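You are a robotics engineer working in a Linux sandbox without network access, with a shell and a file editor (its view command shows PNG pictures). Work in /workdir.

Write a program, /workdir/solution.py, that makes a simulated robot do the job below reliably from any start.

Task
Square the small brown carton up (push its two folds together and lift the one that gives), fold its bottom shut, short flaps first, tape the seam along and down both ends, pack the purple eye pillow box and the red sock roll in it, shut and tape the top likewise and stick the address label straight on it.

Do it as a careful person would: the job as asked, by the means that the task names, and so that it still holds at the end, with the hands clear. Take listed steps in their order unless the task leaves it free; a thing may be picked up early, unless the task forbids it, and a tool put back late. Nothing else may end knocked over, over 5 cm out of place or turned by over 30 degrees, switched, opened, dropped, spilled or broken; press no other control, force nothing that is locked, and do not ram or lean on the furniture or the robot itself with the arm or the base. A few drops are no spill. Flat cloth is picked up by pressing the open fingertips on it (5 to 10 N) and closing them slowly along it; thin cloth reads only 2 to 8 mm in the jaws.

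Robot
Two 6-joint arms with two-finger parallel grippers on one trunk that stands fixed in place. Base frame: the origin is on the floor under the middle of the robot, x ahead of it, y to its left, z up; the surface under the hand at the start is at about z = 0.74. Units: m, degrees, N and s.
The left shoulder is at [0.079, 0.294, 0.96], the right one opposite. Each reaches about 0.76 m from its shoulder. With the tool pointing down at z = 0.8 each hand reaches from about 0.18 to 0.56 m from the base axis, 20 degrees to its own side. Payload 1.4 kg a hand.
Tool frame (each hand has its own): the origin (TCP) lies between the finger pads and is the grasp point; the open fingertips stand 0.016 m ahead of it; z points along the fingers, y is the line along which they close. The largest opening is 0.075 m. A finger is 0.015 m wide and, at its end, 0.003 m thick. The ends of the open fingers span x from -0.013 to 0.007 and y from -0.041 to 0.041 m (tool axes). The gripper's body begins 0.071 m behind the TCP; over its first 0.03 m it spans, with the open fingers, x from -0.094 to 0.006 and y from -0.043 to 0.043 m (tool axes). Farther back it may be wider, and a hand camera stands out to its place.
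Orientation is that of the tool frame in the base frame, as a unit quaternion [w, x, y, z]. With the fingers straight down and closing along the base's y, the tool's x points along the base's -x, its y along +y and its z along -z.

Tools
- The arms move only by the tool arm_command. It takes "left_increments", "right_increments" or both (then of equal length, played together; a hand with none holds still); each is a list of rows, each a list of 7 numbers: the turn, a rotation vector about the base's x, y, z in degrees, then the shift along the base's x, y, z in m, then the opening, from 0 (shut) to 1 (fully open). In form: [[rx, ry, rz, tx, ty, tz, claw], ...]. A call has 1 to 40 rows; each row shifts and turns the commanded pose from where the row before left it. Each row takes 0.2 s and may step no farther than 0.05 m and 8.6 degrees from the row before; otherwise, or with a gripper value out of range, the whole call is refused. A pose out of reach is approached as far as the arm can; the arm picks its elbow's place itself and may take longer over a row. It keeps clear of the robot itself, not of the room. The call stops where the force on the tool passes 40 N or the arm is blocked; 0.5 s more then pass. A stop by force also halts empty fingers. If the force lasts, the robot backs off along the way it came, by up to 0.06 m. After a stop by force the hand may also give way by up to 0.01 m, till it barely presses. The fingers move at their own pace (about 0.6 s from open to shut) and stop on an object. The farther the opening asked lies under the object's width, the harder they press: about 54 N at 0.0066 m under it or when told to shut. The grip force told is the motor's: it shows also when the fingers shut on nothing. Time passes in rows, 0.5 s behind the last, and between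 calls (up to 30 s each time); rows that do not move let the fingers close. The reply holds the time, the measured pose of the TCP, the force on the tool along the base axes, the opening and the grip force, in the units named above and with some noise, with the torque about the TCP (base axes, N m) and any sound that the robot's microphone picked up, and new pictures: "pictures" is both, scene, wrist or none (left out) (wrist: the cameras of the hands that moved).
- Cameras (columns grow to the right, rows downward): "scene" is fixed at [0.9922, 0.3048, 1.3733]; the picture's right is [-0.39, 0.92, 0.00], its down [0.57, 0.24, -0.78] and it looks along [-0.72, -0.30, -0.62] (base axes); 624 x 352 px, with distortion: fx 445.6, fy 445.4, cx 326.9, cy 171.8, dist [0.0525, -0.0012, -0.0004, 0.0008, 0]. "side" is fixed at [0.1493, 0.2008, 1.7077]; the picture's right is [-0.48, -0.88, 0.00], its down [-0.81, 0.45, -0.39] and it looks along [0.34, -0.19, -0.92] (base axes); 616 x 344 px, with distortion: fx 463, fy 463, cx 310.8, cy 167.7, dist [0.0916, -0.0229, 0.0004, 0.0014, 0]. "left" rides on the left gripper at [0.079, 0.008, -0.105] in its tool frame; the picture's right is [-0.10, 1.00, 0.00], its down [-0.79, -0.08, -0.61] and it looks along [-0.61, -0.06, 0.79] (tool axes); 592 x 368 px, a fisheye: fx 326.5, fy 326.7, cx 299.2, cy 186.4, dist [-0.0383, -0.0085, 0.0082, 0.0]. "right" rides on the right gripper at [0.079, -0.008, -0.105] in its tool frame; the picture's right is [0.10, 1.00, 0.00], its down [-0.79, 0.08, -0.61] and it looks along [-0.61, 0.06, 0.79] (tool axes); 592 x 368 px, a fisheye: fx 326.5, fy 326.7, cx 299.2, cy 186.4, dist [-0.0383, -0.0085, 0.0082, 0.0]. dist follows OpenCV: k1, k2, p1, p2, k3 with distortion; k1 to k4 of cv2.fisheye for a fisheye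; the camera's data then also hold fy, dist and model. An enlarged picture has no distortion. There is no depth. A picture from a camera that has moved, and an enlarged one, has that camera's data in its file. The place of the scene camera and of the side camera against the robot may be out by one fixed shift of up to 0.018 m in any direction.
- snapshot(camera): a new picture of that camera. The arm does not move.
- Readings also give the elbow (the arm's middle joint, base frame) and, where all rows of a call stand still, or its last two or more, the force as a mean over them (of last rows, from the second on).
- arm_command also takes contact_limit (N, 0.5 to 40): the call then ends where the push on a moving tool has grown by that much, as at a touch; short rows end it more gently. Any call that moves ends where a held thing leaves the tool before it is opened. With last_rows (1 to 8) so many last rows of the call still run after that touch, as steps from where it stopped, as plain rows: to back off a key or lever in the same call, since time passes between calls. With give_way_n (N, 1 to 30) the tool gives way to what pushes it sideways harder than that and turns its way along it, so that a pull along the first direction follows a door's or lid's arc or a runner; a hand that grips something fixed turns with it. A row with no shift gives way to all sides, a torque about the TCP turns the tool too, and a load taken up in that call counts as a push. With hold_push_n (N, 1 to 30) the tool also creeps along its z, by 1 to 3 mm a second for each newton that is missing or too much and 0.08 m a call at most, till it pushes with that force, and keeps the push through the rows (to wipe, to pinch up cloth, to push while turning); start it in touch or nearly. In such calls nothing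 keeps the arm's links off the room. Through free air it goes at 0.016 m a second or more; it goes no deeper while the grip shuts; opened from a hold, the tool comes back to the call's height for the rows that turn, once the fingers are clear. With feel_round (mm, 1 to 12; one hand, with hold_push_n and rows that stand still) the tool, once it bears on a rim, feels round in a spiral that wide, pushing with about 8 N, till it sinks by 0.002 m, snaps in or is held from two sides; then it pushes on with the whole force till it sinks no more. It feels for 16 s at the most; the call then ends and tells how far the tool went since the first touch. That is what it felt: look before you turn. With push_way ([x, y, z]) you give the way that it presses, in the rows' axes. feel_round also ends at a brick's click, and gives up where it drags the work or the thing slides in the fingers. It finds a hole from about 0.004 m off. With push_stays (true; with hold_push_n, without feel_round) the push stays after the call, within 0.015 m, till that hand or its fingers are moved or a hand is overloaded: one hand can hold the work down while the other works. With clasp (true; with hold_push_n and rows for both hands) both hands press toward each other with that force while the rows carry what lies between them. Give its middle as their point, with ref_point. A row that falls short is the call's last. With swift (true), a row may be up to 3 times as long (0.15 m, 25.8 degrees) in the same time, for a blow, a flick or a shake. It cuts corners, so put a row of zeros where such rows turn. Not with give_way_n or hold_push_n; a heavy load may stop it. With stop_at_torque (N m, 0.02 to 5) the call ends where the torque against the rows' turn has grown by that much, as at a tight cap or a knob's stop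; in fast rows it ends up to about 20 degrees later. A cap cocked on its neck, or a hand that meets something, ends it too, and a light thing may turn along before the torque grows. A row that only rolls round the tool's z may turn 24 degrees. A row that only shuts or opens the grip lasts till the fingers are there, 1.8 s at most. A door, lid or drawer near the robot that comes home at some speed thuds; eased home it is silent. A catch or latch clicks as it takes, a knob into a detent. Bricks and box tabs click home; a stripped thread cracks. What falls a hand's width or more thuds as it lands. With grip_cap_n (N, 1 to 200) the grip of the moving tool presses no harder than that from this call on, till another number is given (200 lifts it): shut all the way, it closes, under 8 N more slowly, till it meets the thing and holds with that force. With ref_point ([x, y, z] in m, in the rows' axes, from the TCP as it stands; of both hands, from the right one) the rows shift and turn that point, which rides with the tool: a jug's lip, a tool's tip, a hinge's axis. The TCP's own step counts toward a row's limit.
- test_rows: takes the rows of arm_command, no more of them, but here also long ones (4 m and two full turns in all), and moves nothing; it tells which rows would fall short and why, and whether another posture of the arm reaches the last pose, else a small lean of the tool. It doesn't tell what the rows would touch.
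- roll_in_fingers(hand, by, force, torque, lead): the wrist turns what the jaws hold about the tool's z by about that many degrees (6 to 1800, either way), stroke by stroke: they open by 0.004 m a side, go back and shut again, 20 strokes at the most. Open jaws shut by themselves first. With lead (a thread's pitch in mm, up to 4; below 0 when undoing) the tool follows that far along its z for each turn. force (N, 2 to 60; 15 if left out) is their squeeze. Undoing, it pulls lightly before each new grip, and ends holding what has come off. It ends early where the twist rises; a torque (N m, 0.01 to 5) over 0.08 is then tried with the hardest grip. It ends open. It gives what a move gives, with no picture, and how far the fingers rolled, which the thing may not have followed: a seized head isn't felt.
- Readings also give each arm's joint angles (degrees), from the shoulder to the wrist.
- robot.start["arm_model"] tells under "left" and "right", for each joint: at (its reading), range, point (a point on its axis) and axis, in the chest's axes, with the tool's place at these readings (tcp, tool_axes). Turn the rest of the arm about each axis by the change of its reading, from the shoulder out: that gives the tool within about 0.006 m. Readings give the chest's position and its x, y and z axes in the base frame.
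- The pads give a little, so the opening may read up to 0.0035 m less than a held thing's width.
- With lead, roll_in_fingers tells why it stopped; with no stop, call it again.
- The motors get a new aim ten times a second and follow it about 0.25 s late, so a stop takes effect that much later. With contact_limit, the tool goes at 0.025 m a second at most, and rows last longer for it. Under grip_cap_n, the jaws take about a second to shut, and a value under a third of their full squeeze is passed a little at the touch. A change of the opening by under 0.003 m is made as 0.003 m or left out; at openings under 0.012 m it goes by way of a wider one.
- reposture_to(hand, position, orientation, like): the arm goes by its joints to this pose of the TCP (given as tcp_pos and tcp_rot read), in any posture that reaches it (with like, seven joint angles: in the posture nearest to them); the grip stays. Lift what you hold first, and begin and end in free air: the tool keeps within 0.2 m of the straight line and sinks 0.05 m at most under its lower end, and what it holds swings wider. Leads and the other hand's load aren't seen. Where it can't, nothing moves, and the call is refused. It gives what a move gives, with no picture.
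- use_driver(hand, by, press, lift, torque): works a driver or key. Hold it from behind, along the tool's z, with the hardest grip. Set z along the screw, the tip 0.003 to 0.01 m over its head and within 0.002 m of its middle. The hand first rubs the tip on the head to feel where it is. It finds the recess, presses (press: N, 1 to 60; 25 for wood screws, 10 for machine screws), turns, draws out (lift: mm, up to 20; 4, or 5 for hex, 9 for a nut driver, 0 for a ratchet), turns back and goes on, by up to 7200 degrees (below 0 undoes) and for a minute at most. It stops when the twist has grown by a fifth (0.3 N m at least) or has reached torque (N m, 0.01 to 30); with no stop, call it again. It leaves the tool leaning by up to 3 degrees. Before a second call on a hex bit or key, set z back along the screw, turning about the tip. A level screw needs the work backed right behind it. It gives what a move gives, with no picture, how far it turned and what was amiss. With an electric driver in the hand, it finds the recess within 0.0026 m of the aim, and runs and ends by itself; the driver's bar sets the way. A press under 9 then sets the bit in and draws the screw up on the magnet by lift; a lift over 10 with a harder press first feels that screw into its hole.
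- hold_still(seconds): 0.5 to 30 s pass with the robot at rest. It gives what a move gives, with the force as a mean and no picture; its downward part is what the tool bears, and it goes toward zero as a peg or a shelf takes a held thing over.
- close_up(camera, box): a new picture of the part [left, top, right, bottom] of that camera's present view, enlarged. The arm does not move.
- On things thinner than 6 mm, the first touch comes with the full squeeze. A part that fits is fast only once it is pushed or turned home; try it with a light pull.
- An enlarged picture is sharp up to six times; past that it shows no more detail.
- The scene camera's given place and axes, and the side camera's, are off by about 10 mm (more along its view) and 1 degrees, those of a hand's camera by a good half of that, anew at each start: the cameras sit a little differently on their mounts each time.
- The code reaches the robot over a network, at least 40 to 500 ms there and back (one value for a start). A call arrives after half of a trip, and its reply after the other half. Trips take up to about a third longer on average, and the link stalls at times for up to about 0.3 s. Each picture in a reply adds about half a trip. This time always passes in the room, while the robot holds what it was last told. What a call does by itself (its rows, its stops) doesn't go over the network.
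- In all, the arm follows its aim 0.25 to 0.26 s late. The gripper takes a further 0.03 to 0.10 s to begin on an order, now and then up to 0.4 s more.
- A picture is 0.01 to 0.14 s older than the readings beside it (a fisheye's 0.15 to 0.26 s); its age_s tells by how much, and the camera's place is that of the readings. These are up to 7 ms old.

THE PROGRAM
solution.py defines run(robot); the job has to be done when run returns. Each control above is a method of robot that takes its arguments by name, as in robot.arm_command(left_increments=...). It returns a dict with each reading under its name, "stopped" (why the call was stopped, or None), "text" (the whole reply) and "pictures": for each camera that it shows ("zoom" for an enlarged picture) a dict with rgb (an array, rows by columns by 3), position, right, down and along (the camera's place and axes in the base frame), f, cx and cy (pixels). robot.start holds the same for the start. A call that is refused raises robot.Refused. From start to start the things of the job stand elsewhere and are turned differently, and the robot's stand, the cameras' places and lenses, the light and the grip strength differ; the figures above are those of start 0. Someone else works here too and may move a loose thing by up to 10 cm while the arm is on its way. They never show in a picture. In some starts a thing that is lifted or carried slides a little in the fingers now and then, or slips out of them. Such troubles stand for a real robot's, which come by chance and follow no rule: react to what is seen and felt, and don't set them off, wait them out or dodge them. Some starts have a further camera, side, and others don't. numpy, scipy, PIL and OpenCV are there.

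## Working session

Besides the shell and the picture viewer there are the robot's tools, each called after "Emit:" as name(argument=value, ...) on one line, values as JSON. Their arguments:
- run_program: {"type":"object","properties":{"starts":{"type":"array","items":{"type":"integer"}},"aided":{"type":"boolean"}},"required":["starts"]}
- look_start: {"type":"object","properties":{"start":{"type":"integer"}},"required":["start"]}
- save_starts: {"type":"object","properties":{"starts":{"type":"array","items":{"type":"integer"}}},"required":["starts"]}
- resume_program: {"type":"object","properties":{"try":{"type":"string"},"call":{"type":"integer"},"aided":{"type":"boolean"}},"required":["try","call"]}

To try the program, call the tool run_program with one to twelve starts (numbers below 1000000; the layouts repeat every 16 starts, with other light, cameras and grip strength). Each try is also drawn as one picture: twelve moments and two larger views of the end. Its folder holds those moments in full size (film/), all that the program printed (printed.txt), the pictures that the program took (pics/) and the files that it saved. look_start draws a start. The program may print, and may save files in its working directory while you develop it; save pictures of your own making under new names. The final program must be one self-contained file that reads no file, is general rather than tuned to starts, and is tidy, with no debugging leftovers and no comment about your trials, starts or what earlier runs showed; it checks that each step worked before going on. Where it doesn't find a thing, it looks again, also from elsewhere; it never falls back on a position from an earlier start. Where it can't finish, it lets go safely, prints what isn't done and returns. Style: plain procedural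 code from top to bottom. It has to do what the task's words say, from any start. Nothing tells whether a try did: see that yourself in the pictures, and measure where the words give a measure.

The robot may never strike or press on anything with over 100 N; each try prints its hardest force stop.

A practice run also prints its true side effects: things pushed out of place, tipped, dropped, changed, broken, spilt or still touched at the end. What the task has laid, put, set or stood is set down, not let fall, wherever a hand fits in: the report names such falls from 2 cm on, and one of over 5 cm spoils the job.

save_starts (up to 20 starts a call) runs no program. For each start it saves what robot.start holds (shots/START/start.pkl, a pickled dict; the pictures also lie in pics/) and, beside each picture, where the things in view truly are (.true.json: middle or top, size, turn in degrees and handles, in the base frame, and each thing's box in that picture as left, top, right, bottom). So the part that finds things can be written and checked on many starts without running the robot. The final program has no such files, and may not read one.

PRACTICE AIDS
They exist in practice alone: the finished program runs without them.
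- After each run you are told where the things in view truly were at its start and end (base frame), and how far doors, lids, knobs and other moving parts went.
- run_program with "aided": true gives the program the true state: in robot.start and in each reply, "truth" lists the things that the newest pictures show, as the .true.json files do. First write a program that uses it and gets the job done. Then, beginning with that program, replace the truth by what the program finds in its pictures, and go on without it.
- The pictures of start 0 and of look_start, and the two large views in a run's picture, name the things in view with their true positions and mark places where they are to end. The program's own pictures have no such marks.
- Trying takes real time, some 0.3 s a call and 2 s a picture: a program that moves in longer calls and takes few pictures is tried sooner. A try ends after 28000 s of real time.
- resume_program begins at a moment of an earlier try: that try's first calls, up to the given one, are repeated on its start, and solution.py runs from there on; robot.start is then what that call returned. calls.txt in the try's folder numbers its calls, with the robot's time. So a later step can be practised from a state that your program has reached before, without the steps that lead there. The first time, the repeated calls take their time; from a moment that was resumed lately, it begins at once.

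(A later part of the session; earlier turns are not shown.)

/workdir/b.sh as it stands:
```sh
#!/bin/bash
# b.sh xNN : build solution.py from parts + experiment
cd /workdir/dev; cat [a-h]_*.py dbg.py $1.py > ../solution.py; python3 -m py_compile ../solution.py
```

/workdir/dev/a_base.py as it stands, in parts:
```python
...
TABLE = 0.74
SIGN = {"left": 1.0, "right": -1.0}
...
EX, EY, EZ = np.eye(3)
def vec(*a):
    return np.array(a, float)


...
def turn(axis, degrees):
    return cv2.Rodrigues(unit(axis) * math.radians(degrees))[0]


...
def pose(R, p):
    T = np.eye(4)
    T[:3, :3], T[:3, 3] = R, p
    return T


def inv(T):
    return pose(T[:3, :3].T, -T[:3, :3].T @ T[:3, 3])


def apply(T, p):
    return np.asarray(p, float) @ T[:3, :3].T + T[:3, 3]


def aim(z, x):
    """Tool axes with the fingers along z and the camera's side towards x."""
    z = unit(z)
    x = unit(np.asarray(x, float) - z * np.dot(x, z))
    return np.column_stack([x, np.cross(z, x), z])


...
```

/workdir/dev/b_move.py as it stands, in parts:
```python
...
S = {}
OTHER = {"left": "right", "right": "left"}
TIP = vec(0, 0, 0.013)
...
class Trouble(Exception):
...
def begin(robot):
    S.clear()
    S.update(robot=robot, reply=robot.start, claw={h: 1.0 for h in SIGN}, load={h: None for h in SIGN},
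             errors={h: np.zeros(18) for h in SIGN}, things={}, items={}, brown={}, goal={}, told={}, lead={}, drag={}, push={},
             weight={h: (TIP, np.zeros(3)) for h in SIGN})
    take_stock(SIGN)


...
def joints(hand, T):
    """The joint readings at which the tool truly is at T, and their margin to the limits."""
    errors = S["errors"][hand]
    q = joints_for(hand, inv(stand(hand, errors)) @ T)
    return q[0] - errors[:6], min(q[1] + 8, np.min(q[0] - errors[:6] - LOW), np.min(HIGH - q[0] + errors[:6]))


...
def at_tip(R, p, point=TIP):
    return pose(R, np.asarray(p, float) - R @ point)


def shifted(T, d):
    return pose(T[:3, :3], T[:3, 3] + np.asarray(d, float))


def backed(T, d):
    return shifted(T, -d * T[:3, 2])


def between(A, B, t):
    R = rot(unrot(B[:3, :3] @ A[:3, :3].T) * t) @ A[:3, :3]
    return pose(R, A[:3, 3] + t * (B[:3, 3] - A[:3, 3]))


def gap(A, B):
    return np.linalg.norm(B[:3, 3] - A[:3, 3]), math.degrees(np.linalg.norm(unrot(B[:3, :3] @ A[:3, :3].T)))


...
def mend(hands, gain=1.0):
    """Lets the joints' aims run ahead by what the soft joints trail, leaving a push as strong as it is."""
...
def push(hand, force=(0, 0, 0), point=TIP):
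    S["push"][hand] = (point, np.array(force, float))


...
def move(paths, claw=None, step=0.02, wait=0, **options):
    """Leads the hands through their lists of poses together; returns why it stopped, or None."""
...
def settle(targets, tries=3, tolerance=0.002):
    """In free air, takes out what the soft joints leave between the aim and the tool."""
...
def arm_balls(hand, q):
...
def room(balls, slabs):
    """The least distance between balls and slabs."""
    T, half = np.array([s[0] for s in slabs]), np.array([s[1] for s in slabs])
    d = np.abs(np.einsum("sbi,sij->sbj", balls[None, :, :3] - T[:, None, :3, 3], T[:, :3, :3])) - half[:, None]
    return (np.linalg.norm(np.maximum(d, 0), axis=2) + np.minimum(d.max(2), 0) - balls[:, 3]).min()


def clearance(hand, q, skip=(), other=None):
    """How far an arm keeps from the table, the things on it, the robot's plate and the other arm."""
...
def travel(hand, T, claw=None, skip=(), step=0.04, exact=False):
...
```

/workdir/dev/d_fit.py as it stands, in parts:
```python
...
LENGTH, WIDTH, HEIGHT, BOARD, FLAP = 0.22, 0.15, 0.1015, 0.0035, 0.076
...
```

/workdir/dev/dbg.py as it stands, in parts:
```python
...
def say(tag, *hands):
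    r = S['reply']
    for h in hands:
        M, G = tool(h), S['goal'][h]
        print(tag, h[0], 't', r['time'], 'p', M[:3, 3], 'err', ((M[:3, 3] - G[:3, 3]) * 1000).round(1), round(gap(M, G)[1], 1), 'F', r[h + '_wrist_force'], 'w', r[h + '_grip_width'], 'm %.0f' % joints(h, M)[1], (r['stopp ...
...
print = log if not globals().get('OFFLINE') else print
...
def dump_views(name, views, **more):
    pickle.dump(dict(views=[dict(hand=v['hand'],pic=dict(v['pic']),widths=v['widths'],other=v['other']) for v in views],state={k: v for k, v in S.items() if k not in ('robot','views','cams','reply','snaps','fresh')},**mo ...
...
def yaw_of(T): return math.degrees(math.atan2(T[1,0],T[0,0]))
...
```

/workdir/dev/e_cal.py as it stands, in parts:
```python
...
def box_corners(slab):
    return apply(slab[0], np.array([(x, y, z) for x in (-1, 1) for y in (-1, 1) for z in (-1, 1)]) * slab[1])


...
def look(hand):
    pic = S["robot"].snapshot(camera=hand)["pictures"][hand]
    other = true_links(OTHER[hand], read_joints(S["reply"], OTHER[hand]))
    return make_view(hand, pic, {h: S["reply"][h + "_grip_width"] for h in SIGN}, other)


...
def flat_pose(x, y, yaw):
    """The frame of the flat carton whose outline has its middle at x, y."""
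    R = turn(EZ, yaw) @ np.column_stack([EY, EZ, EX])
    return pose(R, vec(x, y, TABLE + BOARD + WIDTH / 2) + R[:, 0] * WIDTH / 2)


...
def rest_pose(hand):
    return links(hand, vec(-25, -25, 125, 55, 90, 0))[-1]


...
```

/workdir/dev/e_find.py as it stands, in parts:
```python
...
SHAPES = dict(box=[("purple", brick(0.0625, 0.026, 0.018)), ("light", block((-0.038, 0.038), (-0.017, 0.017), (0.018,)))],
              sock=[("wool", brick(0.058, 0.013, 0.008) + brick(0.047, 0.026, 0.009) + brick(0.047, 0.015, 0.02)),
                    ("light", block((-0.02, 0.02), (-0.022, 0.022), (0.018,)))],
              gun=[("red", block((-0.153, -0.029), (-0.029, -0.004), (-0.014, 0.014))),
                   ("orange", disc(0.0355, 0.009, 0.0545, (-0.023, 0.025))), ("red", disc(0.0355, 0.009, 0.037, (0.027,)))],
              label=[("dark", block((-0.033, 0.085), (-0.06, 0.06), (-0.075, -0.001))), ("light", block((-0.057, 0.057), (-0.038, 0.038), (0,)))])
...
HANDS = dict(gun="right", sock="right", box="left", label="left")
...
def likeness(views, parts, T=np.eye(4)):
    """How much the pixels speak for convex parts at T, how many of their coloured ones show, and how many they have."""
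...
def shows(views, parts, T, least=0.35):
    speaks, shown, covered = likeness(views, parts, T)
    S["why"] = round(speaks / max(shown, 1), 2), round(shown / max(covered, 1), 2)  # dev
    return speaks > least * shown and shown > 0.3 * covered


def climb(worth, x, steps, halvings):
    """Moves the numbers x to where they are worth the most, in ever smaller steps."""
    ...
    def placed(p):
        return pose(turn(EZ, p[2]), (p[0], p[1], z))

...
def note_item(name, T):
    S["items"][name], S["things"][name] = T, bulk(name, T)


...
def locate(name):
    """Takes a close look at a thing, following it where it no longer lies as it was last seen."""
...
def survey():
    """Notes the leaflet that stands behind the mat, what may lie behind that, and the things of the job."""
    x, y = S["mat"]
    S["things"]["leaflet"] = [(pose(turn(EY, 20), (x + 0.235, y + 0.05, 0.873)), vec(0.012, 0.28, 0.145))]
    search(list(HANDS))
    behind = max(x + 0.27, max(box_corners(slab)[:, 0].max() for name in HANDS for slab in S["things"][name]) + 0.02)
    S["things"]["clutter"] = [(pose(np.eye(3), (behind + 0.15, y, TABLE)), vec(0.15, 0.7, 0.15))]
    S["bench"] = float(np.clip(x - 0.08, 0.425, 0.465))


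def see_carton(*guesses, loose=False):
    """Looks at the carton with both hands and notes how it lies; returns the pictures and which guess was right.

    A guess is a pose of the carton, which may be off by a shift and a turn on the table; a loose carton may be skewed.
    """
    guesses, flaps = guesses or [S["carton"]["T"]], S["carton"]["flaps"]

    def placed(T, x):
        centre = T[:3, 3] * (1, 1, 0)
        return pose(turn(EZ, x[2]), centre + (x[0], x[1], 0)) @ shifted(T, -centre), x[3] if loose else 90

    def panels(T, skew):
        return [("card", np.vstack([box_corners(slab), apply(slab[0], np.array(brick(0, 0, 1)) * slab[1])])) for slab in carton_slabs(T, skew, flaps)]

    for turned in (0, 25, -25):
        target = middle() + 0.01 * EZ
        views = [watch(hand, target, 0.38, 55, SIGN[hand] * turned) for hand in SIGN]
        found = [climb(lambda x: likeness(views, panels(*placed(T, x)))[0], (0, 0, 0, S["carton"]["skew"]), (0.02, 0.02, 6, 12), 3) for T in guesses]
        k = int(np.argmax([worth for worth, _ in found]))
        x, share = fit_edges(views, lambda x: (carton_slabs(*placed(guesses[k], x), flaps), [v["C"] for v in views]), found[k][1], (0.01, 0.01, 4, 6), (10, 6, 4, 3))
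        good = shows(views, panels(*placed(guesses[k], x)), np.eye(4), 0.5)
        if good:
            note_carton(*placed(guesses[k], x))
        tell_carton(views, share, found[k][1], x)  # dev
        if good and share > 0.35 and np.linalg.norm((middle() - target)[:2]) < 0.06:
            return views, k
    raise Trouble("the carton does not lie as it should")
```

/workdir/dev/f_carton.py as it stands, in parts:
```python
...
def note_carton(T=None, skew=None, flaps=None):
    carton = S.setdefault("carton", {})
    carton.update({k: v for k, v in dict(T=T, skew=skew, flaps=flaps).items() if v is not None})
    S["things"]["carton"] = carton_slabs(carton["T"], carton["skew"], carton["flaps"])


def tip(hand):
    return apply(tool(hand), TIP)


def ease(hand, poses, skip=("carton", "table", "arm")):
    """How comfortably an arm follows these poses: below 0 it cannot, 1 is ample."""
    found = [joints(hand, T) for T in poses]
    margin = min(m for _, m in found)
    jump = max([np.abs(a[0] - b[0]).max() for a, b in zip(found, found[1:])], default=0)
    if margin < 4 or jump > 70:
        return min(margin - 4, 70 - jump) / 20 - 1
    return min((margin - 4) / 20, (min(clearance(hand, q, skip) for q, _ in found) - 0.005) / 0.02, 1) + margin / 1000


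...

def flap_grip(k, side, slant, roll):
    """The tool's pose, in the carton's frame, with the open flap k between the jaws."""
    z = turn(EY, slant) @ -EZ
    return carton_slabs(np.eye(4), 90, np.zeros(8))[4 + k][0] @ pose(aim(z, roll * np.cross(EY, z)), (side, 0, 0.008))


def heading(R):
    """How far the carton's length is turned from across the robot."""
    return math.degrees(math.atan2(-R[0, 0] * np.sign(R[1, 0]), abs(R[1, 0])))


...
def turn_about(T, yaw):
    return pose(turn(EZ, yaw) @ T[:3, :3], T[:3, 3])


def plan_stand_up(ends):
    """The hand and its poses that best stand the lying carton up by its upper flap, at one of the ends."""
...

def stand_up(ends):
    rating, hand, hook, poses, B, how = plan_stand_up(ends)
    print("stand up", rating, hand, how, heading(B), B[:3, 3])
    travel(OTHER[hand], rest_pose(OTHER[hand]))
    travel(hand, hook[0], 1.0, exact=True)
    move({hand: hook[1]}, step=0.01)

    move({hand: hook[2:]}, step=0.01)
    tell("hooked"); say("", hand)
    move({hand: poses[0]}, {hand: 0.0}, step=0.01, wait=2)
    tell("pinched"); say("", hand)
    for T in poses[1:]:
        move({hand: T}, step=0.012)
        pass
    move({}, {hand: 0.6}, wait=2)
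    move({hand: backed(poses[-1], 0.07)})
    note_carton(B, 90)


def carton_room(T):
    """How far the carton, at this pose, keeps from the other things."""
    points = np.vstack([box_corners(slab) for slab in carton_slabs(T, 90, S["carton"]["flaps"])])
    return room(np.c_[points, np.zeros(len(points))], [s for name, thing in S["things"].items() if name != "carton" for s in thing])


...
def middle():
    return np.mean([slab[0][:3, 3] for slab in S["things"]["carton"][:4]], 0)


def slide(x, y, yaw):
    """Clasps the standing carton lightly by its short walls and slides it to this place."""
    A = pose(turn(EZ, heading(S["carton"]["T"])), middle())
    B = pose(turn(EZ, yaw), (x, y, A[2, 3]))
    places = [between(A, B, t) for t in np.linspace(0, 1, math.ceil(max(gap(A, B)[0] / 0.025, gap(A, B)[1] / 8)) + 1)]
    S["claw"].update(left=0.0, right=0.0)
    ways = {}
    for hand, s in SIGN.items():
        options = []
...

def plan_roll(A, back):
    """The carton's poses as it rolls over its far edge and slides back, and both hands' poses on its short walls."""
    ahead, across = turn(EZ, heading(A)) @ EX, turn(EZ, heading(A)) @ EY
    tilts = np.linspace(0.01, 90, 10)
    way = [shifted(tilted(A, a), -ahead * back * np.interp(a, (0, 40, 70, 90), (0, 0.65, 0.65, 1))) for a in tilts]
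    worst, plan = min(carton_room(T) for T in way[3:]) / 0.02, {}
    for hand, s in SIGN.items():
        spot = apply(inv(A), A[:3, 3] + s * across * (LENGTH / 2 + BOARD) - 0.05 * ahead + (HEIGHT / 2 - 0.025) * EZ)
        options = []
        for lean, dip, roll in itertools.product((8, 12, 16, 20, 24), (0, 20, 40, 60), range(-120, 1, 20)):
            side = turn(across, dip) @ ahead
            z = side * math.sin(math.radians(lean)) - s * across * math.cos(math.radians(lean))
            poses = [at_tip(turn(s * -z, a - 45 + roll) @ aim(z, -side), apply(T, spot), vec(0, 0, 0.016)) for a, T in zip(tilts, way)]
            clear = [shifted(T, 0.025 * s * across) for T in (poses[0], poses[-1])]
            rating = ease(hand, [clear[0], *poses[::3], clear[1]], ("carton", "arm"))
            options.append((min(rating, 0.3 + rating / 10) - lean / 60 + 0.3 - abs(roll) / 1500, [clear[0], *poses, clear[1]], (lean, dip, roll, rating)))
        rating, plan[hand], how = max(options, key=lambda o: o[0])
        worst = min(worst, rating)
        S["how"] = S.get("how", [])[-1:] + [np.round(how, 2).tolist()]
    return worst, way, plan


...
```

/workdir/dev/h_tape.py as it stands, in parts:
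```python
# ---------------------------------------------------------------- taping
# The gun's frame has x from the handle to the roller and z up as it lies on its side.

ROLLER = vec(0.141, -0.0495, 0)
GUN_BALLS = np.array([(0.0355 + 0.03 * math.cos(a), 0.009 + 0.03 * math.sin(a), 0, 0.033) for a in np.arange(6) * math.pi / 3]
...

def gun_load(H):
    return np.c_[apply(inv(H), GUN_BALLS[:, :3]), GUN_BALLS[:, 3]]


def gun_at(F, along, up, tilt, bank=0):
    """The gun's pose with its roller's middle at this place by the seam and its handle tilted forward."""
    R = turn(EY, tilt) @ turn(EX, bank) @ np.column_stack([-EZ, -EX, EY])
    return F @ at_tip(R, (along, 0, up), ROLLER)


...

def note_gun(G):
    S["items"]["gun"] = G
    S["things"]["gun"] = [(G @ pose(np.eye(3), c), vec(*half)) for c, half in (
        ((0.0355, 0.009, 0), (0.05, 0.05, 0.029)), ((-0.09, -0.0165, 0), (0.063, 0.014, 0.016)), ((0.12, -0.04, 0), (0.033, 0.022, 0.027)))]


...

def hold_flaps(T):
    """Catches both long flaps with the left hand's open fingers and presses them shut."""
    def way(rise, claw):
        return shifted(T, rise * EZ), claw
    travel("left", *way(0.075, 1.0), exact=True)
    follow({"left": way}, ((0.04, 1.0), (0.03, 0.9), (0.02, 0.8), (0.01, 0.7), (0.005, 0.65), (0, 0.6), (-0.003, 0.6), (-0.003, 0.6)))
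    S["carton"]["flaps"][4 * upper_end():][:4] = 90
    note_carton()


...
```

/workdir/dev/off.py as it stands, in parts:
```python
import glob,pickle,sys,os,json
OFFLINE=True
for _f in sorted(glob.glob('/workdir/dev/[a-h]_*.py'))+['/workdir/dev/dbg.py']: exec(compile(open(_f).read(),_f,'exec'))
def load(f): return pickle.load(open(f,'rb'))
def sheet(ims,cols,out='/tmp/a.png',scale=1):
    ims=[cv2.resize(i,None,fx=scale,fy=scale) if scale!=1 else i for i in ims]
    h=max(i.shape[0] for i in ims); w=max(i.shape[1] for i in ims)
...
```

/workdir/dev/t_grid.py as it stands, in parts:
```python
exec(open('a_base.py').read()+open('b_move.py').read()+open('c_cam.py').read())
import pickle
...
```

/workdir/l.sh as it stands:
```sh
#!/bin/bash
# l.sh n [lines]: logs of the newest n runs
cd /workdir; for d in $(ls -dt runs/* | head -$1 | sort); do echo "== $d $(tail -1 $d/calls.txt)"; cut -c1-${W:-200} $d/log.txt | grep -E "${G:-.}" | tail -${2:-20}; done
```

```bash
cd /workdir
./l.sh 12 7 | cut -c1-110
```

```text
== runs/073_start32 42 91.7 s snapshot
[8, 8] 118
gun [ 0.453 -0.447] 5 (np.float64(0.54), np.float64(0.51)) off [-2  2  0] -0.2 tilt 0
sock [ 0.362 -0.318] 3 (np.float64(0.54), np.float64(0.51)) off [-5  3  0] -1.1 tilt 0
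box [0.336 0.279] 7 (np.float64(0.54), np.float64(0.51)) off [2 0 0] 0.6 tilt 0
label [0.523 0.305] 0 (np.float64(0.54), np.float64(0.51)) off [6 0 0] -0.1 tilt 0
end 91.6 136
STATE surveyed time 91.6
== runs/073_start33 42 97.0 s snapshot
[8, 8] 116
gun [ 0.642 -0.45 ] 4 (np.float64(0.56), np.float64(0.38)) off [4 1 0] -0.4 tilt 0
sock [ 0.435 -0.301] 9 (np.float64(0.56), np.float64(0.38)) off [-1  3  0] 3.1 tilt 0
box [0.438 0.217] 84 (np.float64(0.56), np.float64(0.38)) off [ 0 -1  0] 0.1 tilt 0
label [0.59  0.332] -4 (np.float64(0.56), np.float64(0.38)) off [2 1 0] 0.3 tilt 0
end 96.7 135
STATE surveyed time 96.7
== runs/073_start34 42 90.9 s snapshot
[8, 8] 112
gun [ 0.575 -0.298] 7 (np.float64(0.49), np.float64(0.66)) off [1 0 0] -0.0 tilt 0
sock [ 0.377 -0.174] 2 (np.float64(0.49), np.float64(0.66)) off [ 1 -1  0] -1.5 tilt 0
box [0.358 0.345] 2 (np.float64(0.49), np.float64(0.66)) off [-3  2  0] -0.9 tilt 0
label [0.502 0.446] -15 (np.float64(0.49), np.float64(0.66)) off [6 1 0] -0.8 tilt 0
end 90.8 135
STATE surveyed time 90.8
== runs/073_start35 43 107.9 s snapshot
[8, 8] 128
gun [ 0.489 -0.372] 4 (np.float64(0.44), np.float64(0.97)) off [-2 -1  0] -0.7 tilt 0
sock [ 0.458 -0.201] -6 (np.float64(0.44), np.float64(0.97)) off [-2 -2  0] -2.2 tilt 0
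box [0.357 0.349] 45 (np.float64(0.44), np.float64(0.97)) off [-4  3  0] 1.4 tilt 0
label [0.538 0.452] -23 (np.float64(0.44), np.float64(0.97)) off [1 1 0] -0.1 tilt 0
end 107.4 149
STATE surveyed time 107.4
== runs/073_start37 43 93.3 s snapshot
[8, 8] 119
gun [ 0.634 -0.421] 8 (np.float64(0.5), np.float64(0.54)) off [1 0 0] -0.7 tilt 0
sock [ 0.445 -0.24 ] -18 (np.float64(0.5), np.float64(0.54)) off [0 3 0] -0.9 tilt 0
box [0.426 0.287] 90 (np.float64(0.5), np.float64(0.54)) off [1 0 0] -0.5 tilt 0
label [0.522 0.35 ] 10 (np.float64(0.5), np.float64(0.54)) off [0 1 0] -0.4 tilt 0
end 93.2 139
STATE surveyed time 93.2
== runs/073_start38 43 96.2 s snapshot
[8, 8] 130
gun [ 0.463 -0.393] 6 (np.float64(0.47), np.float64(0.44)) off [ 5 -3  0] 0.5 tilt 0
sock [ 0.352 -0.264] -14 (np.float64(0.47), np.float64(0.44)) off [ 2 -3  0] 0.3 tilt 0
box [0.319 0.359] 53 (np.float64(0.47), np.float64(0.44)) off [ 2 -2  0] -0.6 tilt 0
label [0.51  0.362] 0 (np.float64(0.47), np.float64(0.44)) off [ 2 -1  0] -0.8 tilt 0
end 96.2 152
STATE surveyed time 96.2
== runs/073_start39 43 105.3 s snapshot
[8, 8] 136
gun [ 0.592 -0.339] 5 (np.float64(0.39), np.float64(0.81)) off [2 0 0] -0.2 tilt 0
sock [ 0.504 -0.166] -22 (np.float64(0.39), np.float64(0.81)) off [-1  2  0] -2.6 tilt 0
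box [0.544 0.469] -21 (np.float64(0.39), np.float64(0.81)) off [0 1 0] 1.5 tilt 0
label [0.699 0.468] 3 (np.float64(0.39), np.float64(0.81)) off [10 -1  0] -0.1 tilt 0
end 105.1 153
STATE surveyed time 105.1
== runs/073_start41 42 90.7 s snapshot
[8, 8] 124
gun [ 0.48  -0.314] 26 (np.float64(0.41), np.float64(0.67)) off [ 1 -2  0] 0.0 tilt 0
sock [ 0.383 -0.14 ] -12 (np.float64(0.41), np.float64(0.67)) off [ 0 -1  0] -3.2 tilt 0
box [0.366 0.388] -78 (np.float64(0.41), np.float64(0.67)) off [-1 -2  0] -2.2 tilt 0
label [0.495 0.436] -1 (np.float64(0.41), np.float64(0.67)) off [1 0 0] -1.0 tilt 0
end 90.6 145
STATE surveyed time 90.6
== runs/073_start43 43 99.1 s snapshot
[8, 8] 121
gun [ 0.617 -0.409] -7 (np.float64(0.56), np.float64(0.47)) off [-2 -2  0] -0.6 tilt 0
sock [ 0.398 -0.267] 4 (np.float64(0.56), np.float64(0.47)) off [-5 -2  0] -1.3 tilt 0
box [0.388 0.288] -65 (np.float64(0.56), np.float64(0.47)) off [-3  0  0] -0.3 tilt 0
label [0.52  0.364] -10 (np.float64(0.56), np.float64(0.47)) off [4 0 0] -0.6 tilt 0
end 99.0 140
STATE surveyed time 99.0
== runs/073_start44 43 94.9 s snapshot
[8, 8] 108
gun [ 0.502 -0.298] 0 (np.float64(0.45), np.float64(0.45)) off [-3  0  0] -0.4 tilt 0
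sock [ 0.376 -0.166] -32 (np.float64(0.45), np.float64(0.45)) off [3 5 0] -4.9 tilt 0
box [0.531 0.309] 3 (np.float64(0.45), np.float64(0.45)) off [0 1 0] 2.6 tilt 0
label [0.611 0.478] -16 (np.float64(0.45), np.float64(0.45)) off [ 2 -1  0] -3.9 tilt 0
end 94.8 126
STATE surveyed time 94.8
== runs/073_start45 43 87.0 s snapshot
[8, 8] 110
gun [ 0.555 -0.456] 7 (np.float64(0.51), np.float64(0.79)) off [-4  0  0] 2.1 tilt 0
sock [ 0.458 -0.31 ] 35 (np.float64(0.51), np.float64(0.79)) off [-6  2  0] -3.1 tilt 0
box [0.313 0.252] 79 (np.float64(0.51), np.float64(0.79)) off [3 2 0] -0.2 tilt 0
label [0.49  0.318] -28 (np.float64(0.51), np.float64(0.79)) off [2 5 0] 0.1 tilt 0
end 86.9 133
STATE surveyed time 86.9
== runs/073_start47 43 99.6 s snapshot
[8, 8] 127
gun [ 0.453 -0.435] 12 (np.float64(0.59), np.float64(0.92)) off [-4 -2  0] -0.3 tilt 0
sock [ 0.426 -0.257] 4 (np.float64(0.59), np.float64(0.92)) off [-3 -3  0] -0.9 tilt 0
box [0.311 0.273] -42 (np.float64(0.59), np.float64(0.92)) off [ 1 -1  0] 1.3 tilt 0
label [0.471 0.336] -21 (np.float64(0.59), np.float64(0.92)) off [ 3 -1  0] -3.1 tilt 0
end 99.4 145
STATE surveyed time 99.4
```

```bash
cd /workdir/dev && cat > f_bits.py <<'E'


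# ---------------------------------------------------------------- taking things and putting them down

ROLLER = vec(0.141, -0.0495, 0)
BAR = np.array([(x, 0, 0, 0.03) for x in (-0.042, -0.014, 0.014, 0.042)])
BALLS = dict(box=BAR, sock=BAR, gun=np.array(
    [(0.0355 + 0.03 * math.cos(a), 0.009 + 0.03 * math.sin(a), 0, 0.033) for a in np.arange(6) * math.pi / 3]
    + [(0.1, -0.025, 0, 0.03), (0.141, -0.0495, 0.012, 0.016), (0.141, -0.0495, -0.012, 0.016)]
    + [(x, -0.0165, 0, 0.02) for x in np.arange(-0.14, -0.02, 0.025)]))
JAWS = dict(box=(1.0, 0.051, 12), sock=(1.0, 0.047, 12), gun=(0.8, 0.022, 200))


def ease(hand, poses, skip=("carton", "table", "arm")):
    """How comfortably an arm follows these poses: below 0 it cannot, 1 is ample."""
    found = [joints(hand, T) for T in poses]
    margin = min(m for _, m in found)
    jump = max([np.abs(a[0] - b[0]).max() for a, b in zip(found, found[1:])], default=0)
    if margin < 4 or jump > 70:
        return min(margin - 4, 70 - jump) / 20 - 1
    return min((margin - 4) / 20, (min(clearance(hand, q, skip) for q, _ in found) - 0.005) / 0.02, 1) + margin / 1000


def balls_at(name, T):
    return np.c_[apply(T, BALLS[name][:, :3]), BALLS[name][:, 3]]


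def gun_grip(side, lean, along=-0.045):
    """The tool's pose in the gun's frame, with the camera towards the roller (side 1) or away from it."""
    return pose(aim(turn(EY, -lean) @ -EZ, side * EX), (along, -0.0165, -0.007))


def bar_grip(end, tilt, offset=0.0):
    """The tool's pose in the frame of the box or the sock roll."""
    return pose(turn(EZ, 90 - 90 * end), (0, 0, 0)) @ at_tip(turn(EY, tilt) @ aim(-EZ, EX), (offset, 0, -0.002), vec(0, 0, 0.016))


def best_grip(name, places, grips=None):
    """The grip that suits a thing best at all these places, with its rating."""
    hand = HANDS[name]
    if grips is None and name == "gun":
        grips = [gun_grip(-1, lean, -0.055) for lean in (20, 5, 35)]
    elif grips is None:
        grips = [bar_grip(end, tilt) for tilt in (0, 15, -15, 30, -30) for end in (1, -1)]
    claw, S["claw"][hand] = S["claw"][hand], JAWS[name][0]
    rated = [(min(ease(hand, [G @ K, backed(G @ K, 0.07)], ("table", "arm", name)) for G in places) - n / 100, K) for n, K in enumerate(grips)]
    S["claw"][hand] = claw
    return max(rated, key=lambda r: r[0])


def hold(name, K):
    """Notes that a hand holds a thing with this grip."""
    hand = HANDS[name]
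    S["things"].pop(name, None)
    S["held"][hand], S["load"][hand] = (name, K), balls_at(name, inv(K))
    S["weight"][hand] = apply(inv(K), (0.025, 0, -0.005)), 4.5 * EZ * (name == "gun")


def unload(hand):
    S["held"][hand], S["load"][hand], S["weight"][hand] = None, None, (TIP, np.zeros(3))


def holds(name):
    return abs(S["reply"][HANDS[name] + "_grip_width"] - JAWS[name][1]) < 0.009


def unmoved(name, view):
    """Whether a picture from close by shows the thing where it was noted."""
    def worth(x):
        return likeness([view], SHAPES[name], S["items"][name] @ pose(turn(EZ, x[2]), (x[0], x[1], 0)))[0]
    best, x = climb(worth, np.zeros(3), (0.012, 0.012, 8), 3)
    speaks, shown, _ = likeness([view], SHAPES[name], S["items"][name])
    print("  hover", name, (x * (1000, 1000, 1)).round(), round(speaks / max(shown, 1), 2), round(best / max(shown, 1), 2)); dump_views("h" + name, [view])  # dev
    return speaks > 0.3 * shown and (best < 1.3 * speaks or np.hypot(*x[:2]) < 0.012)


def take(name, choose):
    """Picks a thing up from the table with the grip that choose() gives for it."""
    hand, (claw, _, force) = HANDS[name], JAWS[name]
    for _ in range(4):
        G = locate(name)
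        rating, K = choose()
        if rating < -0.3:
            raise Trouble(f"the {name} cannot be gripped where it lies")
        travel(hand, backed(G @ K, 0.07), claw, exact=True)
        if not unmoved(name, look(hand)):
            continue
        move({hand: G @ K}, step=0.012)
        settle({hand: G @ K})
        move({}, {hand: 0.0}, wait=6, grip_cap_n=force)
        say(f"took {name} {rating:.2f}", hand)  # dev
        if holds(name):
            hold(name, K)
            move({hand: shifted(G @ K, 0.06 * EZ)}, step=0.012)
            return
        move({}, {hand: claw}, wait=3, grip_cap_n=200)
        move({hand: backed(G @ K, 0.07)})
    raise Trouble(f"the {name} does not stay in the hand")


def in_hand(name):
    """Looks how the held thing lies in the fingers; returns the grip."""
    hand = HANDS[name]
    view, K = look(hand), S["held"][hand][1]

    def grip(x):
        return K @ pose(turn(EY, x[2]), (x[0], 0, x[1]))

    _, x = climb(lambda x: likeness([view], SHAPES[name], view["T"] @ inv(grip(x)))[0], np.zeros(3), (0.004, 0.004, 3), 3)
    print("  in hand", name, (x * (1000, 1000, 1)).round(1), shows([view], SHAPES[name], view["T"] @ inv(grip(x))), S["why"]); dump_views("i" + name, [view])  # dev
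    if not holds(name):
        raise Trouble(f"the {name} is no longer in the hand")
    return grip(x)


def put(name, G):
    """Sets the held thing down on the table at G."""
    hand = HANDS[name]
    T = G @ S["held"][hand][1]
    travel(hand, shifted(T, 0.05 * EZ), exact=True)
    in_hand(name)  # dev
    move({hand: shifted(T, 0.003 * EZ)}, step=0.01)
    unload(hand)
    move({hand: T}, wait=1)
    move({}, {hand: JAWS[name][0]}, wait=3, grip_cap_n=200)
    note_item(name, G)
    move({hand: backed(T, 0.07)})


def spot_rating(name, G, needed):
    """How well a thing lies at G: on the table, clear of the room that is needed, and easy to take again."""
    balls = balls_at(name, G)
    bearing = balls[:9]
    free = min(room(balls, needed + [s for other, thing in S["things"].items() if other not in (name, "carton") for s in thing]),
               bearing[:, 0].min() - (S["mat"][0] - 0.185), 0.61 - np.abs(bearing[:, 1] - S["mat"][1]).max())
    if free < 0:
        return free - 1
    grips = [gun_grip(1, 15)] if name == "gun" else [bar_grip(end, tilt) for tilt in (15, -15) for end in (1, -1)]
    return min(free / 0.03, best_grip(name, [G], grips)[0], 1)


def free_spot(name, needed):
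    """The best place for a thing that is in the way, or for the gun to lie turned for the grip that tapes."""
    A, best = S["items"][name], (0, None)
    yaws = (50, 65, 80, 95, 110) if name == "gun" else heading(turn(EZ, 90) @ A[:3, :3]) + vec(0, 30, -30, 60, -60, 90)
    for x, y, yaw in itertools.product(np.arange(0.26, 0.64, 0.025), np.arange(0.22, 0.6, 0.025) * SIGN[HANDS[name]], yaws):
        G = pose(turn(EZ, yaw), (x, y, A[2, 3]))
        if name != "gun" and G[:3, 0] @ A[:3, 0] < 0:
            G = turn_about(G, 180)
        cost = 0.6 * gap(A, G)[0] + gap(A, G)[1] / 900
        rating = min(spot_rating(name, G, needed), 0.8) if 0.8 - cost > best[0] else 0
        if rating - cost > best[0]:
            best = max(best, (min(rating, best_grip(name, [A, G])[0] + 0.2) - cost, G), key=lambda b: b[0])
    print("  spot", name, round(best[0], 2), best[1] is not None and (best[1][:2, 3].round(3), round(yaw_of(best[1]))))  # dev
    if best[1] is None:
        raise Trouble(f"there is no free place for the {name}")
    return best[1]


def carry(name, G):
    take(name, lambda: best_grip(name, [S["items"][name], G]))
    put(name, G)
E
python3 - <<'E'
s=open('b_move.py').read()
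s=s.replace("load={h: None for h in SIGN},","load={h: None for h in SIGN}, held={h: None for h in SIGN},")
open('b_move.py','w').write(s)
s=open('h_tape.py').read()
a=s.index('ROLLER = '); b=s.index('def gun_at')
s=s[:a]+s[b:]
s=s.replace("gun_load(H)","balls_at(\"gun\", inv(H))")
a=s.index('def note_gun'); b=s.index('def hold_flaps')
s=s[:a]+s[b:]
s=s.replace("# The gun's frame has x from the handle to the roller and z up as it lies on its side.\n","")
open('h_tape.py','w').write(s)
s=open('f_carton.py').read()
a=s.index('def ease'); b=s.index('def flap_grip')
s=s[:a]+'''def wall_way(T, hand, lean):
    """For a hand at its side of the lying carton: its poses with the fingertip on a circle round the lower fold there."""
    s, across, ahead = SIGN[hand], T[:3, 0], T[:3, 2]
    hinge = apply(T, (s * LENGTH / 2, 0, -0.005)) * (1, 1, 0) + (TABLE + 0.002) * EZ
    points = [(0, 0.166, 0.01), (45, 0.138), (90, 0.138), (135, 0.138)] if lean == 1 else [(0, 0.012, 0.01)]
    ways = []
    for forward in (0, 0.15, 0.3, 0.45, 0.6, 0.8):
        def way(angle, radius, rise=0.0, R=aim(-s * across * lean - EZ + ahead * forward, -ahead)):
            return at_tip(R, hinge + radius * (s * across * math.cos(math.radians(angle)) + EZ * math.sin(math.radians(angle))) + rise * EZ)
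        ways.append((min(0.7, ease(hand, [way(*p) for p in points], ("carton", "table", "arm", "box", "sock", "gun"))) - forward / 10, way))
    return max(ways, key=lambda w: w[0])


def open_tube():
    """Pushes the flat carton's folds together and lifts the one that gives, till the short walls stand upright."""
    T = S["carton"]["T"]
    across, ahead = T[:3, 0], T[:3, 2]
    aims = {"left": wall_way(T, "left", 0.7)[1](0, 0.012, 0.01), "right": wall_way(T, "right", 1)[1](0, 0.166, 0.012)}
    for hand in SIGN:
        travel(hand, shifted(aims[hand], 0.08 * EZ), 0.0 if hand == "left" else 0.09)

    def go(left, right, steeper=0, **options):
        for hand, (inward, rise) in (("left", left), ("right", right)):
            aims[hand] = shifted(aims[hand], rise * EZ - SIGN[hand] * inward * across)
        move({h: at_tip(turn(ahead, -steeper * SIGN[h]) @ A[:3, :3], apply(A, TIP)) for h, A in aims.items()}, **options)

    go((0, 0), (0, 0))
    settle(aims)
    go((0, -0.025), (0, -0.02), step=0.005)
    go((0.02, 0), (0.035, 0), step=0.005)
    go((0.01, 0), (0.01, 0.05), step=0.005)
    go((0.025, 0), (0.03, 0.012), 5, step=0.005, wait=3)
    T = shifted(T, across * ((tip("left") - T[:3, 3]) @ across - LENGTH / 2 - 0.004))
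    left, way = wall_way(T, "left", 0.7)[1](0, -0.011, -0.015), wall_way(T, "right", 1)[1]
    rising = [(30, 0.115, 0.03), (45, 0.13, 0.02), (60, 0.135, 0.01), (75, 0.135), (90, 0.135), (100, 0.135)]
    move({"left": left, "right": [way(*a) for a in rising]}, step=0.008)
    move({"left": [shifted(left, 0.02 * across + 0.04 * EZ), shifted(left, 0.08 * across + 0.17 * EZ)]})
    note_carton(T, 70)
    bend_walls("right", way, 100, 104)


def bend_walls(hand, way, start, most):
    """Leans the short walls over, holds them there till their creases have given, and lets them spring back."""
    move({hand: [way(a, 0.138) for a in np.linspace(start, most, round((most - start) / 6) + 2)]}, step=0.01, wait=36)
    move({hand: [way(a, 0.152, 0.008) for a in np.arange(most - 10, most - 71, -10)]}, step=0.012)
    move({hand: shifted(S["goal"][hand], 0.04 * SIGN[hand] * S["carton"]["T"][:3, 0] + 0.03 * EZ)})


def square_up():
    """Opens the flat carton, and bends its walls on, or back, till they rest square."""
    spring = 0
    for _ in range(7):
        T, skew = S["carton"]["T"], S["carton"]["skew"]
        if abs(skew - 90) < 2.5 or skew > 84 and spring + skew > 134:
            return
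        if skew < 25:
            open_tube()
            most = 104
        else:
            hand = "right" if skew < 90 else "left"
            start, way = min(skew, 180 - skew) - 12, wall_way(T, hand, 1)[1]
            most = min(135, 90 + max(spring, 12))
            travel(hand, way(start, 0.14), 0.09, exact=True)
            bend_walls(hand, way, start, most)
            note_carton(skew=90)
        see_carton(loose=True)
        spring = most - (S["carton"]["skew"] if skew < 90 else 180 - S["carton"]["skew"])
    raise Trouble("the carton does not stay square")


'''+s[b:]
a=s.index('def stand_up'); b=s.index('def carton_room')
s=s[:a]+'''def stand_up(x, y, yaw, loose):
    """Stands the lying carton up by its upper flap, with that end on top, at about this place."""
    for _ in range(3):
        A = S["carton"]["T"]
        rating, hand, hook, poses, B, how = plan_stand_up([((yaw, x, y), 0), ((yaw + 2, x, y + 0.025), -0.15)])
        print("stand up", round(rating, 2), hand, how, B is not None and B[:3, 3])  # dev
        if rating < -0.3:
            raise Trouble("no hand can stand the carton up")
        travel(OTHER[hand], rest_pose(OTHER[hand]))
        travel(hand, hook[0], 1.0, exact=True)
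        move({hand: hook[1]}, step=0.01)
        move({hand: hook[2:]}, step=0.01)
        move({hand: poses[0]}, {hand: 0.0}, step=0.01, wait=2)
        move({hand: poses[1:]}, step=0.012, wait=1)
        move({}, {hand: 0.6}, wait=2)
        move({hand: backed(poses[-1], 0.07)})
        note_carton(B)
        if see_carton(B, A, shifted(turn_about(A, heading(B) - heading(A)), (B - A)[:3, 3] * (1, 1, 0)), loose=loose)[1] == 0:
            return
    raise Trouble("the carton does not stand up")


'''+s[b:]
a=s.index('def slide'); b=s.index('def plan_roll')
s=s[:a]+'''def on_table(x, y, yaw):
    return pose(turn(EZ, yaw), (x, y, TABLE))


def footing():
    """The level frame under the middle of the carton, with y along its length."""
    return on_table(*middle()[:2], heading(S["carton"]["T"]))


def places_to(B):
    A = footing()
    return [between(A, B, t) for t in np.linspace(0, 1, math.ceil(max(gap(A, B)[0] / 0.025, gap(A, B)[1] / 8, 1)) + 1)]


def slide(x, y, yaw):
    """Slides the carton to this place: if it is flat with the fingertips on it, else with a light clasp on its short walls."""
    flat, places = S["carton"]["skew"] < 25, places_to(on_table(x, y, yaw))
    claws, ways = dict(S["claw"]), {}
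    S["claw"].update(left=0.0, right=0.0)
    for hand, s in SIGN.items():
        options = []
        for lean, forward, roll in itertools.product((0, 0.2) if flat else (0.45, 0.7, 1.0), (0, 0.3, 0.6), range(-60, 61, 20)):
            z = vec(forward, -s * lean, -1)
            if flat:
                K = at_tip(turn(z, roll) @ aim(z, -EX), (0, s * 0.11, 0.011), vec(0, 0, 0.016))
            else:
                K = at_tip(turn(z, roll) @ aim(z, -s * EY), (0, s * (LENGTH / 2 + BOARD), middle()[2] - TABLE + HEIGHT / 2 - 0.03), vec(0.005, 0, 0.015))
            clear = shifted(K, 0.018 * (EZ if flat else s * EY))
            way = [places[0] @ clear] + [T @ K for T in places] + [places[-1] @ clear]
            options.append((min(ease(hand, way[::2] + way[-1:], ("carton", "table", "arm")), 0.7) + lean / 10 - forward / 10 - abs(roll) / 200, way))
        rating, ways[hand] = max(options, key=lambda o: o[0])
        print("  slide", hand, round(rating, 2))  # dev
        if rating < -0.3:
            raise Trouble("the hands cannot slide the carton")
    S["claw"] = claws
    for hand, way in ways.items():
        travel(hand, shifted(way[0], 0.04 * EZ), 0.0)
    move({hand: way[0] for hand, way in ways.items()})
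    settle({hand: way[0] for hand, way in ways.items()})
    move({hand: way[1] for hand, way in ways.items()}, step=0.008)
    for k, T in enumerate(places + places[-1:]):
        for hand, s in SIGN.items():
            push(hand, -4.5 * (EZ if flat else s * T[:3, 1]))
        mend(SIGN, 0.7 * (k > 0))
        move({hand: way[min(k, len(places) - 1) + 1] for hand, way in ways.items()}, step=0.01)
    for hand in SIGN:
        push(hand)
    move({hand: way[-2:] for hand, way in ways.items()}, step=0.008)
    move({hand: shifted(way[-1], 0.04 * EZ) for hand, way in ways.items()})
    note_carton(places[-1] @ inv(places[0]) @ S["carton"]["T"])


def bring(x, y, yaw, near=0.012, straight=2.5):
    """Slides the carton till it is seen at this place."""
    for _ in range(3):
        far, turned = gap(footing(), on_table(x, y, yaw))
        if far < near and turned < straight:
            return
        before = S["carton"]["T"]
        slide(x, y, yaw)
        see_carton(S["carton"]["T"], before)


'''+s[b:]
open('f_carton.py','w').write(s)
s=open('e_find.py').read()
s=s.replace("x[3] if loose else 90",'x[3] if loose else S["carton"]["skew"]')
s=s.replace('''    S["bench"] = float(np.clip(x - 0.08, 0.425, 0.465))\n''','')
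s=s.replace('''found = [climb(lambda x: likeness(views, panels(*placed(T, x)))[0], (0, 0, 0, S["carton"]["skew"]), (0.02, 0.02, 6, 12), 3) for T in guesses]''',
'''found = [climb(lambda x: likeness(views, panels(*placed(T, x)))[0], (0, 0, 0, S["carton"]["skew"]), (0.02, 0.02, 6, 12), 3) for T in guesses]''')
s=s.replace('S["why"] = round(speaks / max(shown, 1), 2), round(shown / max(covered, 1), 2)','S["why"] = "%.2f/%.2f" % (speaks / max(shown, 1), shown / max(covered, 1))')
open('e_find.py','w').write(s)
E
cat > i_job.py <<'E'


# ---------------------------------------------------------------- the job

def plan_bench():
    """Chooses where the carton is squared, shut and packed: on the table, before the leaflet, and where the arms do best."""
    x, T = float(np.clip(S["mat"][0] - 0.08, 0.425, 0.465)), S["carton"]["T"]
    nearer = min(x, S["mat"][0] + 0.015)
    S["places"] = dict(bottom=(nearer, -0.125, 42), rolling=(nearer, -0.03, 0), packing=(nearer, 0.01, 42), top=(x, -0.125, 36.5))
    here, best = (*middle()[:2], heading(T)), (-1, None)
    loose = {name: S["things"].pop(name) for name in ("gun", "sock", "box")}
    for place in [here] + list(itertools.product(np.clip(S["mat"][0] + vec(-0.025, -0.005), 0.36, 0.48), (-0.05, -0.09, -0.13), (20, 10, 0))):
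        cost = 0.1 * (place is not here) - place[1]
        if 0.55 - cost > best[0]:
            note_carton(flat_pose(*place), 90)
            rating = min(wall_way(S["carton"]["T"], hand, lean)[0] for hand, lean in (("left", 0.7), ("right", 1)))
            rating = min(rating, plan_stand_up([((42, nearer, -0.125), 0)])[0], 0.55)
            best = max(best, (rating - cost, place), key=lambda b: b[0])
    S["things"].update(loose)
    note_carton(T, 2)
    print("bench", round(best[0], 2), np.round(best[1], 3), best[1] is here)  # dev
    if best[1] is None:
        raise Trouble("there is no room to work on the carton")
    S["places"]["flat"] = best[1]


def room_needed():
    """Slabs round where the carton will stand and pass, and round the hands that will square it."""
    needed = [(on_table(*place), vec(0.08, 0.115, 0.25)) for name, place in S["places"].items() if name != "flat"]
    if S["carton"]["skew"] < 25:
        needed += [(T, vec(0.127, 0.185, 0.03)) for T in places_to(on_table(*S["places"]["flat"]))]
        claws = dict(S["claw"])
        S["claw"].update(left=0.0, right=0.0)
        for hand, lean, radius in (("left", 0.7, 0.012), ("right", 1, 0.166)):
            balls = arm_balls(hand, joints(hand, wall_way(flat_pose(*S["places"]["flat"]), hand, lean)[1](0, radius))[0])
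            needed += [(pose(np.eye(3), ball[:3]), np.full(3, 0.75 * ball[3])) for ball in balls]
        S["claw"] = claws
    return needed


def clear_bench():
    """Lays the gun ready for the grip that tapes, and moves what lies where the carton will be worked on."""
    for name in ("gun", "sock", "box"):
        if name in S["things"] and spot_rating(name, S["items"][name], room_needed()) < 0.25:
            carry(name, free_spot(name, room_needed()))
E
sed -i 's/\[a-h\]_\*/[a-i]_*/' ../b.sh off.py
cat > t49.py <<'E'
from off import *
def state(run,name):
    S.clear(); S.update(load(f'/workdir/runs/{run}/{name}.pkl')); S.setdefault('held',{h:None for h in SIGN})
def top(ims=None,slabs=()):
    im=np.full((330,560,3),255,np.uint8); px=lambda p:np.stack([(0.7-p[...,1])*400,(0.9-p[...,0])*400],-1).astype(np.int32)
    x,y=S['mat']; cv2.polylines(im,[px(np.array([(x-.185,y-.6),(x-.185,y+.6),(0.9,y+.6),(0.9,y-.6)]))],True,(150,150,150))
    for s in slabs: cv2.polylines(im,[cv2.convexHull(px(box_corners(s)))],True,(0,200,0))
    for n,t in S['things'].items():
        for s in t: cv2.polylines(im,[cv2.convexHull(px(box_corners(s)))],True,dict(gun=(255,120,0),sock=(255,0,0),box=(150,0,200)).get(n,(0,0,0)))
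    return im
if __name__=='__main__':
  ims=[]
  for n in sys.argv[2:]:
    state(f'073_start{n}','surveyed'); t=time.time(); print('==',n,S['mat']); plan_bench()
    for name in ("gun","sock","box"):
        r=spot_rating(name,S['items'][name],room_needed())
        if r<0.25:
            try: note_item(name,free_spot(name,room_needed()))
            except Trouble as e: print(e)
    print('  time',round(time.time()-t)); ims.append(top(slabs=room_needed()))
  sheet(ims,3,sys.argv[1])
E
export OMP_NUM_THREADS=1 OPENBLAS_NUM_THREADS=1; (python3 t49.py /tmp/b.png 32 33 34 35 37 38 > /tmp/m1.log 2>&1 &); python3 t49.py /tmp/c.png 39 41 43 44 45 47; sleep 5; cat /tmp/m1.log; python3 ../mont.py /tmp/a.png 1 1 /tmp/b.png /tmp/c.png
```

```text
== 39 [0.544 0.084]
bench 0.4 [ 0.48 -0.05 20.  ] False
  spot gun 0.66 (array([ 0.535, -0.47 ]), 50)
  spot sock 0.59 (array([ 0.41 , -0.445]), -52)
  time 2
== 41 [0.436 0.088]
bench 0.4 [ 0.411 -0.05  10.   ] False
  spot gun 0.68 (array([ 0.485, -0.47 ]), 50)
  spot sock 0.69 (array([ 0.335, -0.32 ]), -12)
  time 2
== 43 [ 0.492 -0.012]
bench 0.4 [ 0.467 -0.05  20.   ] False
  spot gun 0.68 (array([ 0.535, -0.47 ]), 50)
  spot sock 0.3 (array([ 0.41, -0.32]), 4)
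  spot box 0.77 (array([0.36, 0.32]), -65)
  time 5
== 44 [0.5  0.08]
bench 0.43 [ 0.507  0.05  19.951] True
  spot gun 0.69 (array([ 0.485, -0.395]), 50)
  spot sock 0.69 (array([ 0.36 , -0.295]), -62)
  spot box 0.73 (array([0.585, 0.32 ]), -27)
  time 2
== 45 [ 0.452 -0.06 ]
bench 0.52 [ 0.428 -0.034 20.568] True
  spot gun 0.75 (array([ 0.56 , -0.445]), 50)
  spot sock 0.75 (array([ 0.435, -0.395]), 35)
  spot box 0.74 (array([0.31 , 0.345]), 79)
  time 2
== 47 [ 0.396 -0.016]
bench 0.32 [ 0.391 -0.13   0.   ] False
  spot gun 0.67 (array([ 0.385, -0.57 ]), 50)
  spot sock 0.25 (array([ 0.56, -0.37]), 4)
  time 10
== 32 [ 0.44 -0.06]
bench 0.4 [ 0.435 -0.05  20.   ] False
  spot gun 0.74 (array([ 0.46, -0.47]), 50)
  time 3
== 33 [ 0.504 -0.06 ]
bench 0.4 [ 0.479 -0.05  20.   ] False
  spot gun 0.68 (array([ 0.535, -0.47 ]), 50)
  spot sock 0.31 (array([ 0.435, -0.32 ]), 9)
  spot box 0.73 (array([0.385, 0.32 ]), 84)
  time 5
== 34 [0.448 0.092]
bench 0.4 [ 0.423 -0.05  20.   ] False
  spot gun 0.65 (array([ 0.535, -0.47 ]), 50)
  spot sock 0.35 (array([ 0.385, -0.32 ]), 2)
  time 5
== 35 [0.44  0.044]
bench 0.4 [ 0.415 -0.05  10.   ] False
  spot gun 0.69 (array([ 0.485, -0.47 ]), 50)
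  spot sock 0.7 (array([ 0.335, -0.32 ]), -6)
  spot box 0.78 (array([0.335, 0.37 ]), 45)
  time 3
== 37 [ 0.544 -0.004]
bench 0.4 [ 0.48 -0.05 20.  ] False
  spot gun 0.69 (array([ 0.535, -0.47 ]), 50)
  spot sock 0.61 (array([ 0.41 , -0.445]), -48)
  spot box 0.74 (array([0.385, 0.32 ]), 90)
  time 3
== 38 [ 0.436 -0.004]
bench 0.4 [ 0.411 -0.05  10.   ] False
  spot gun 0.71 (array([ 0.46, -0.47]), 50)
  spot sock 0.76 (array([ 0.335, -0.32 ]), -14)
  time 2
```

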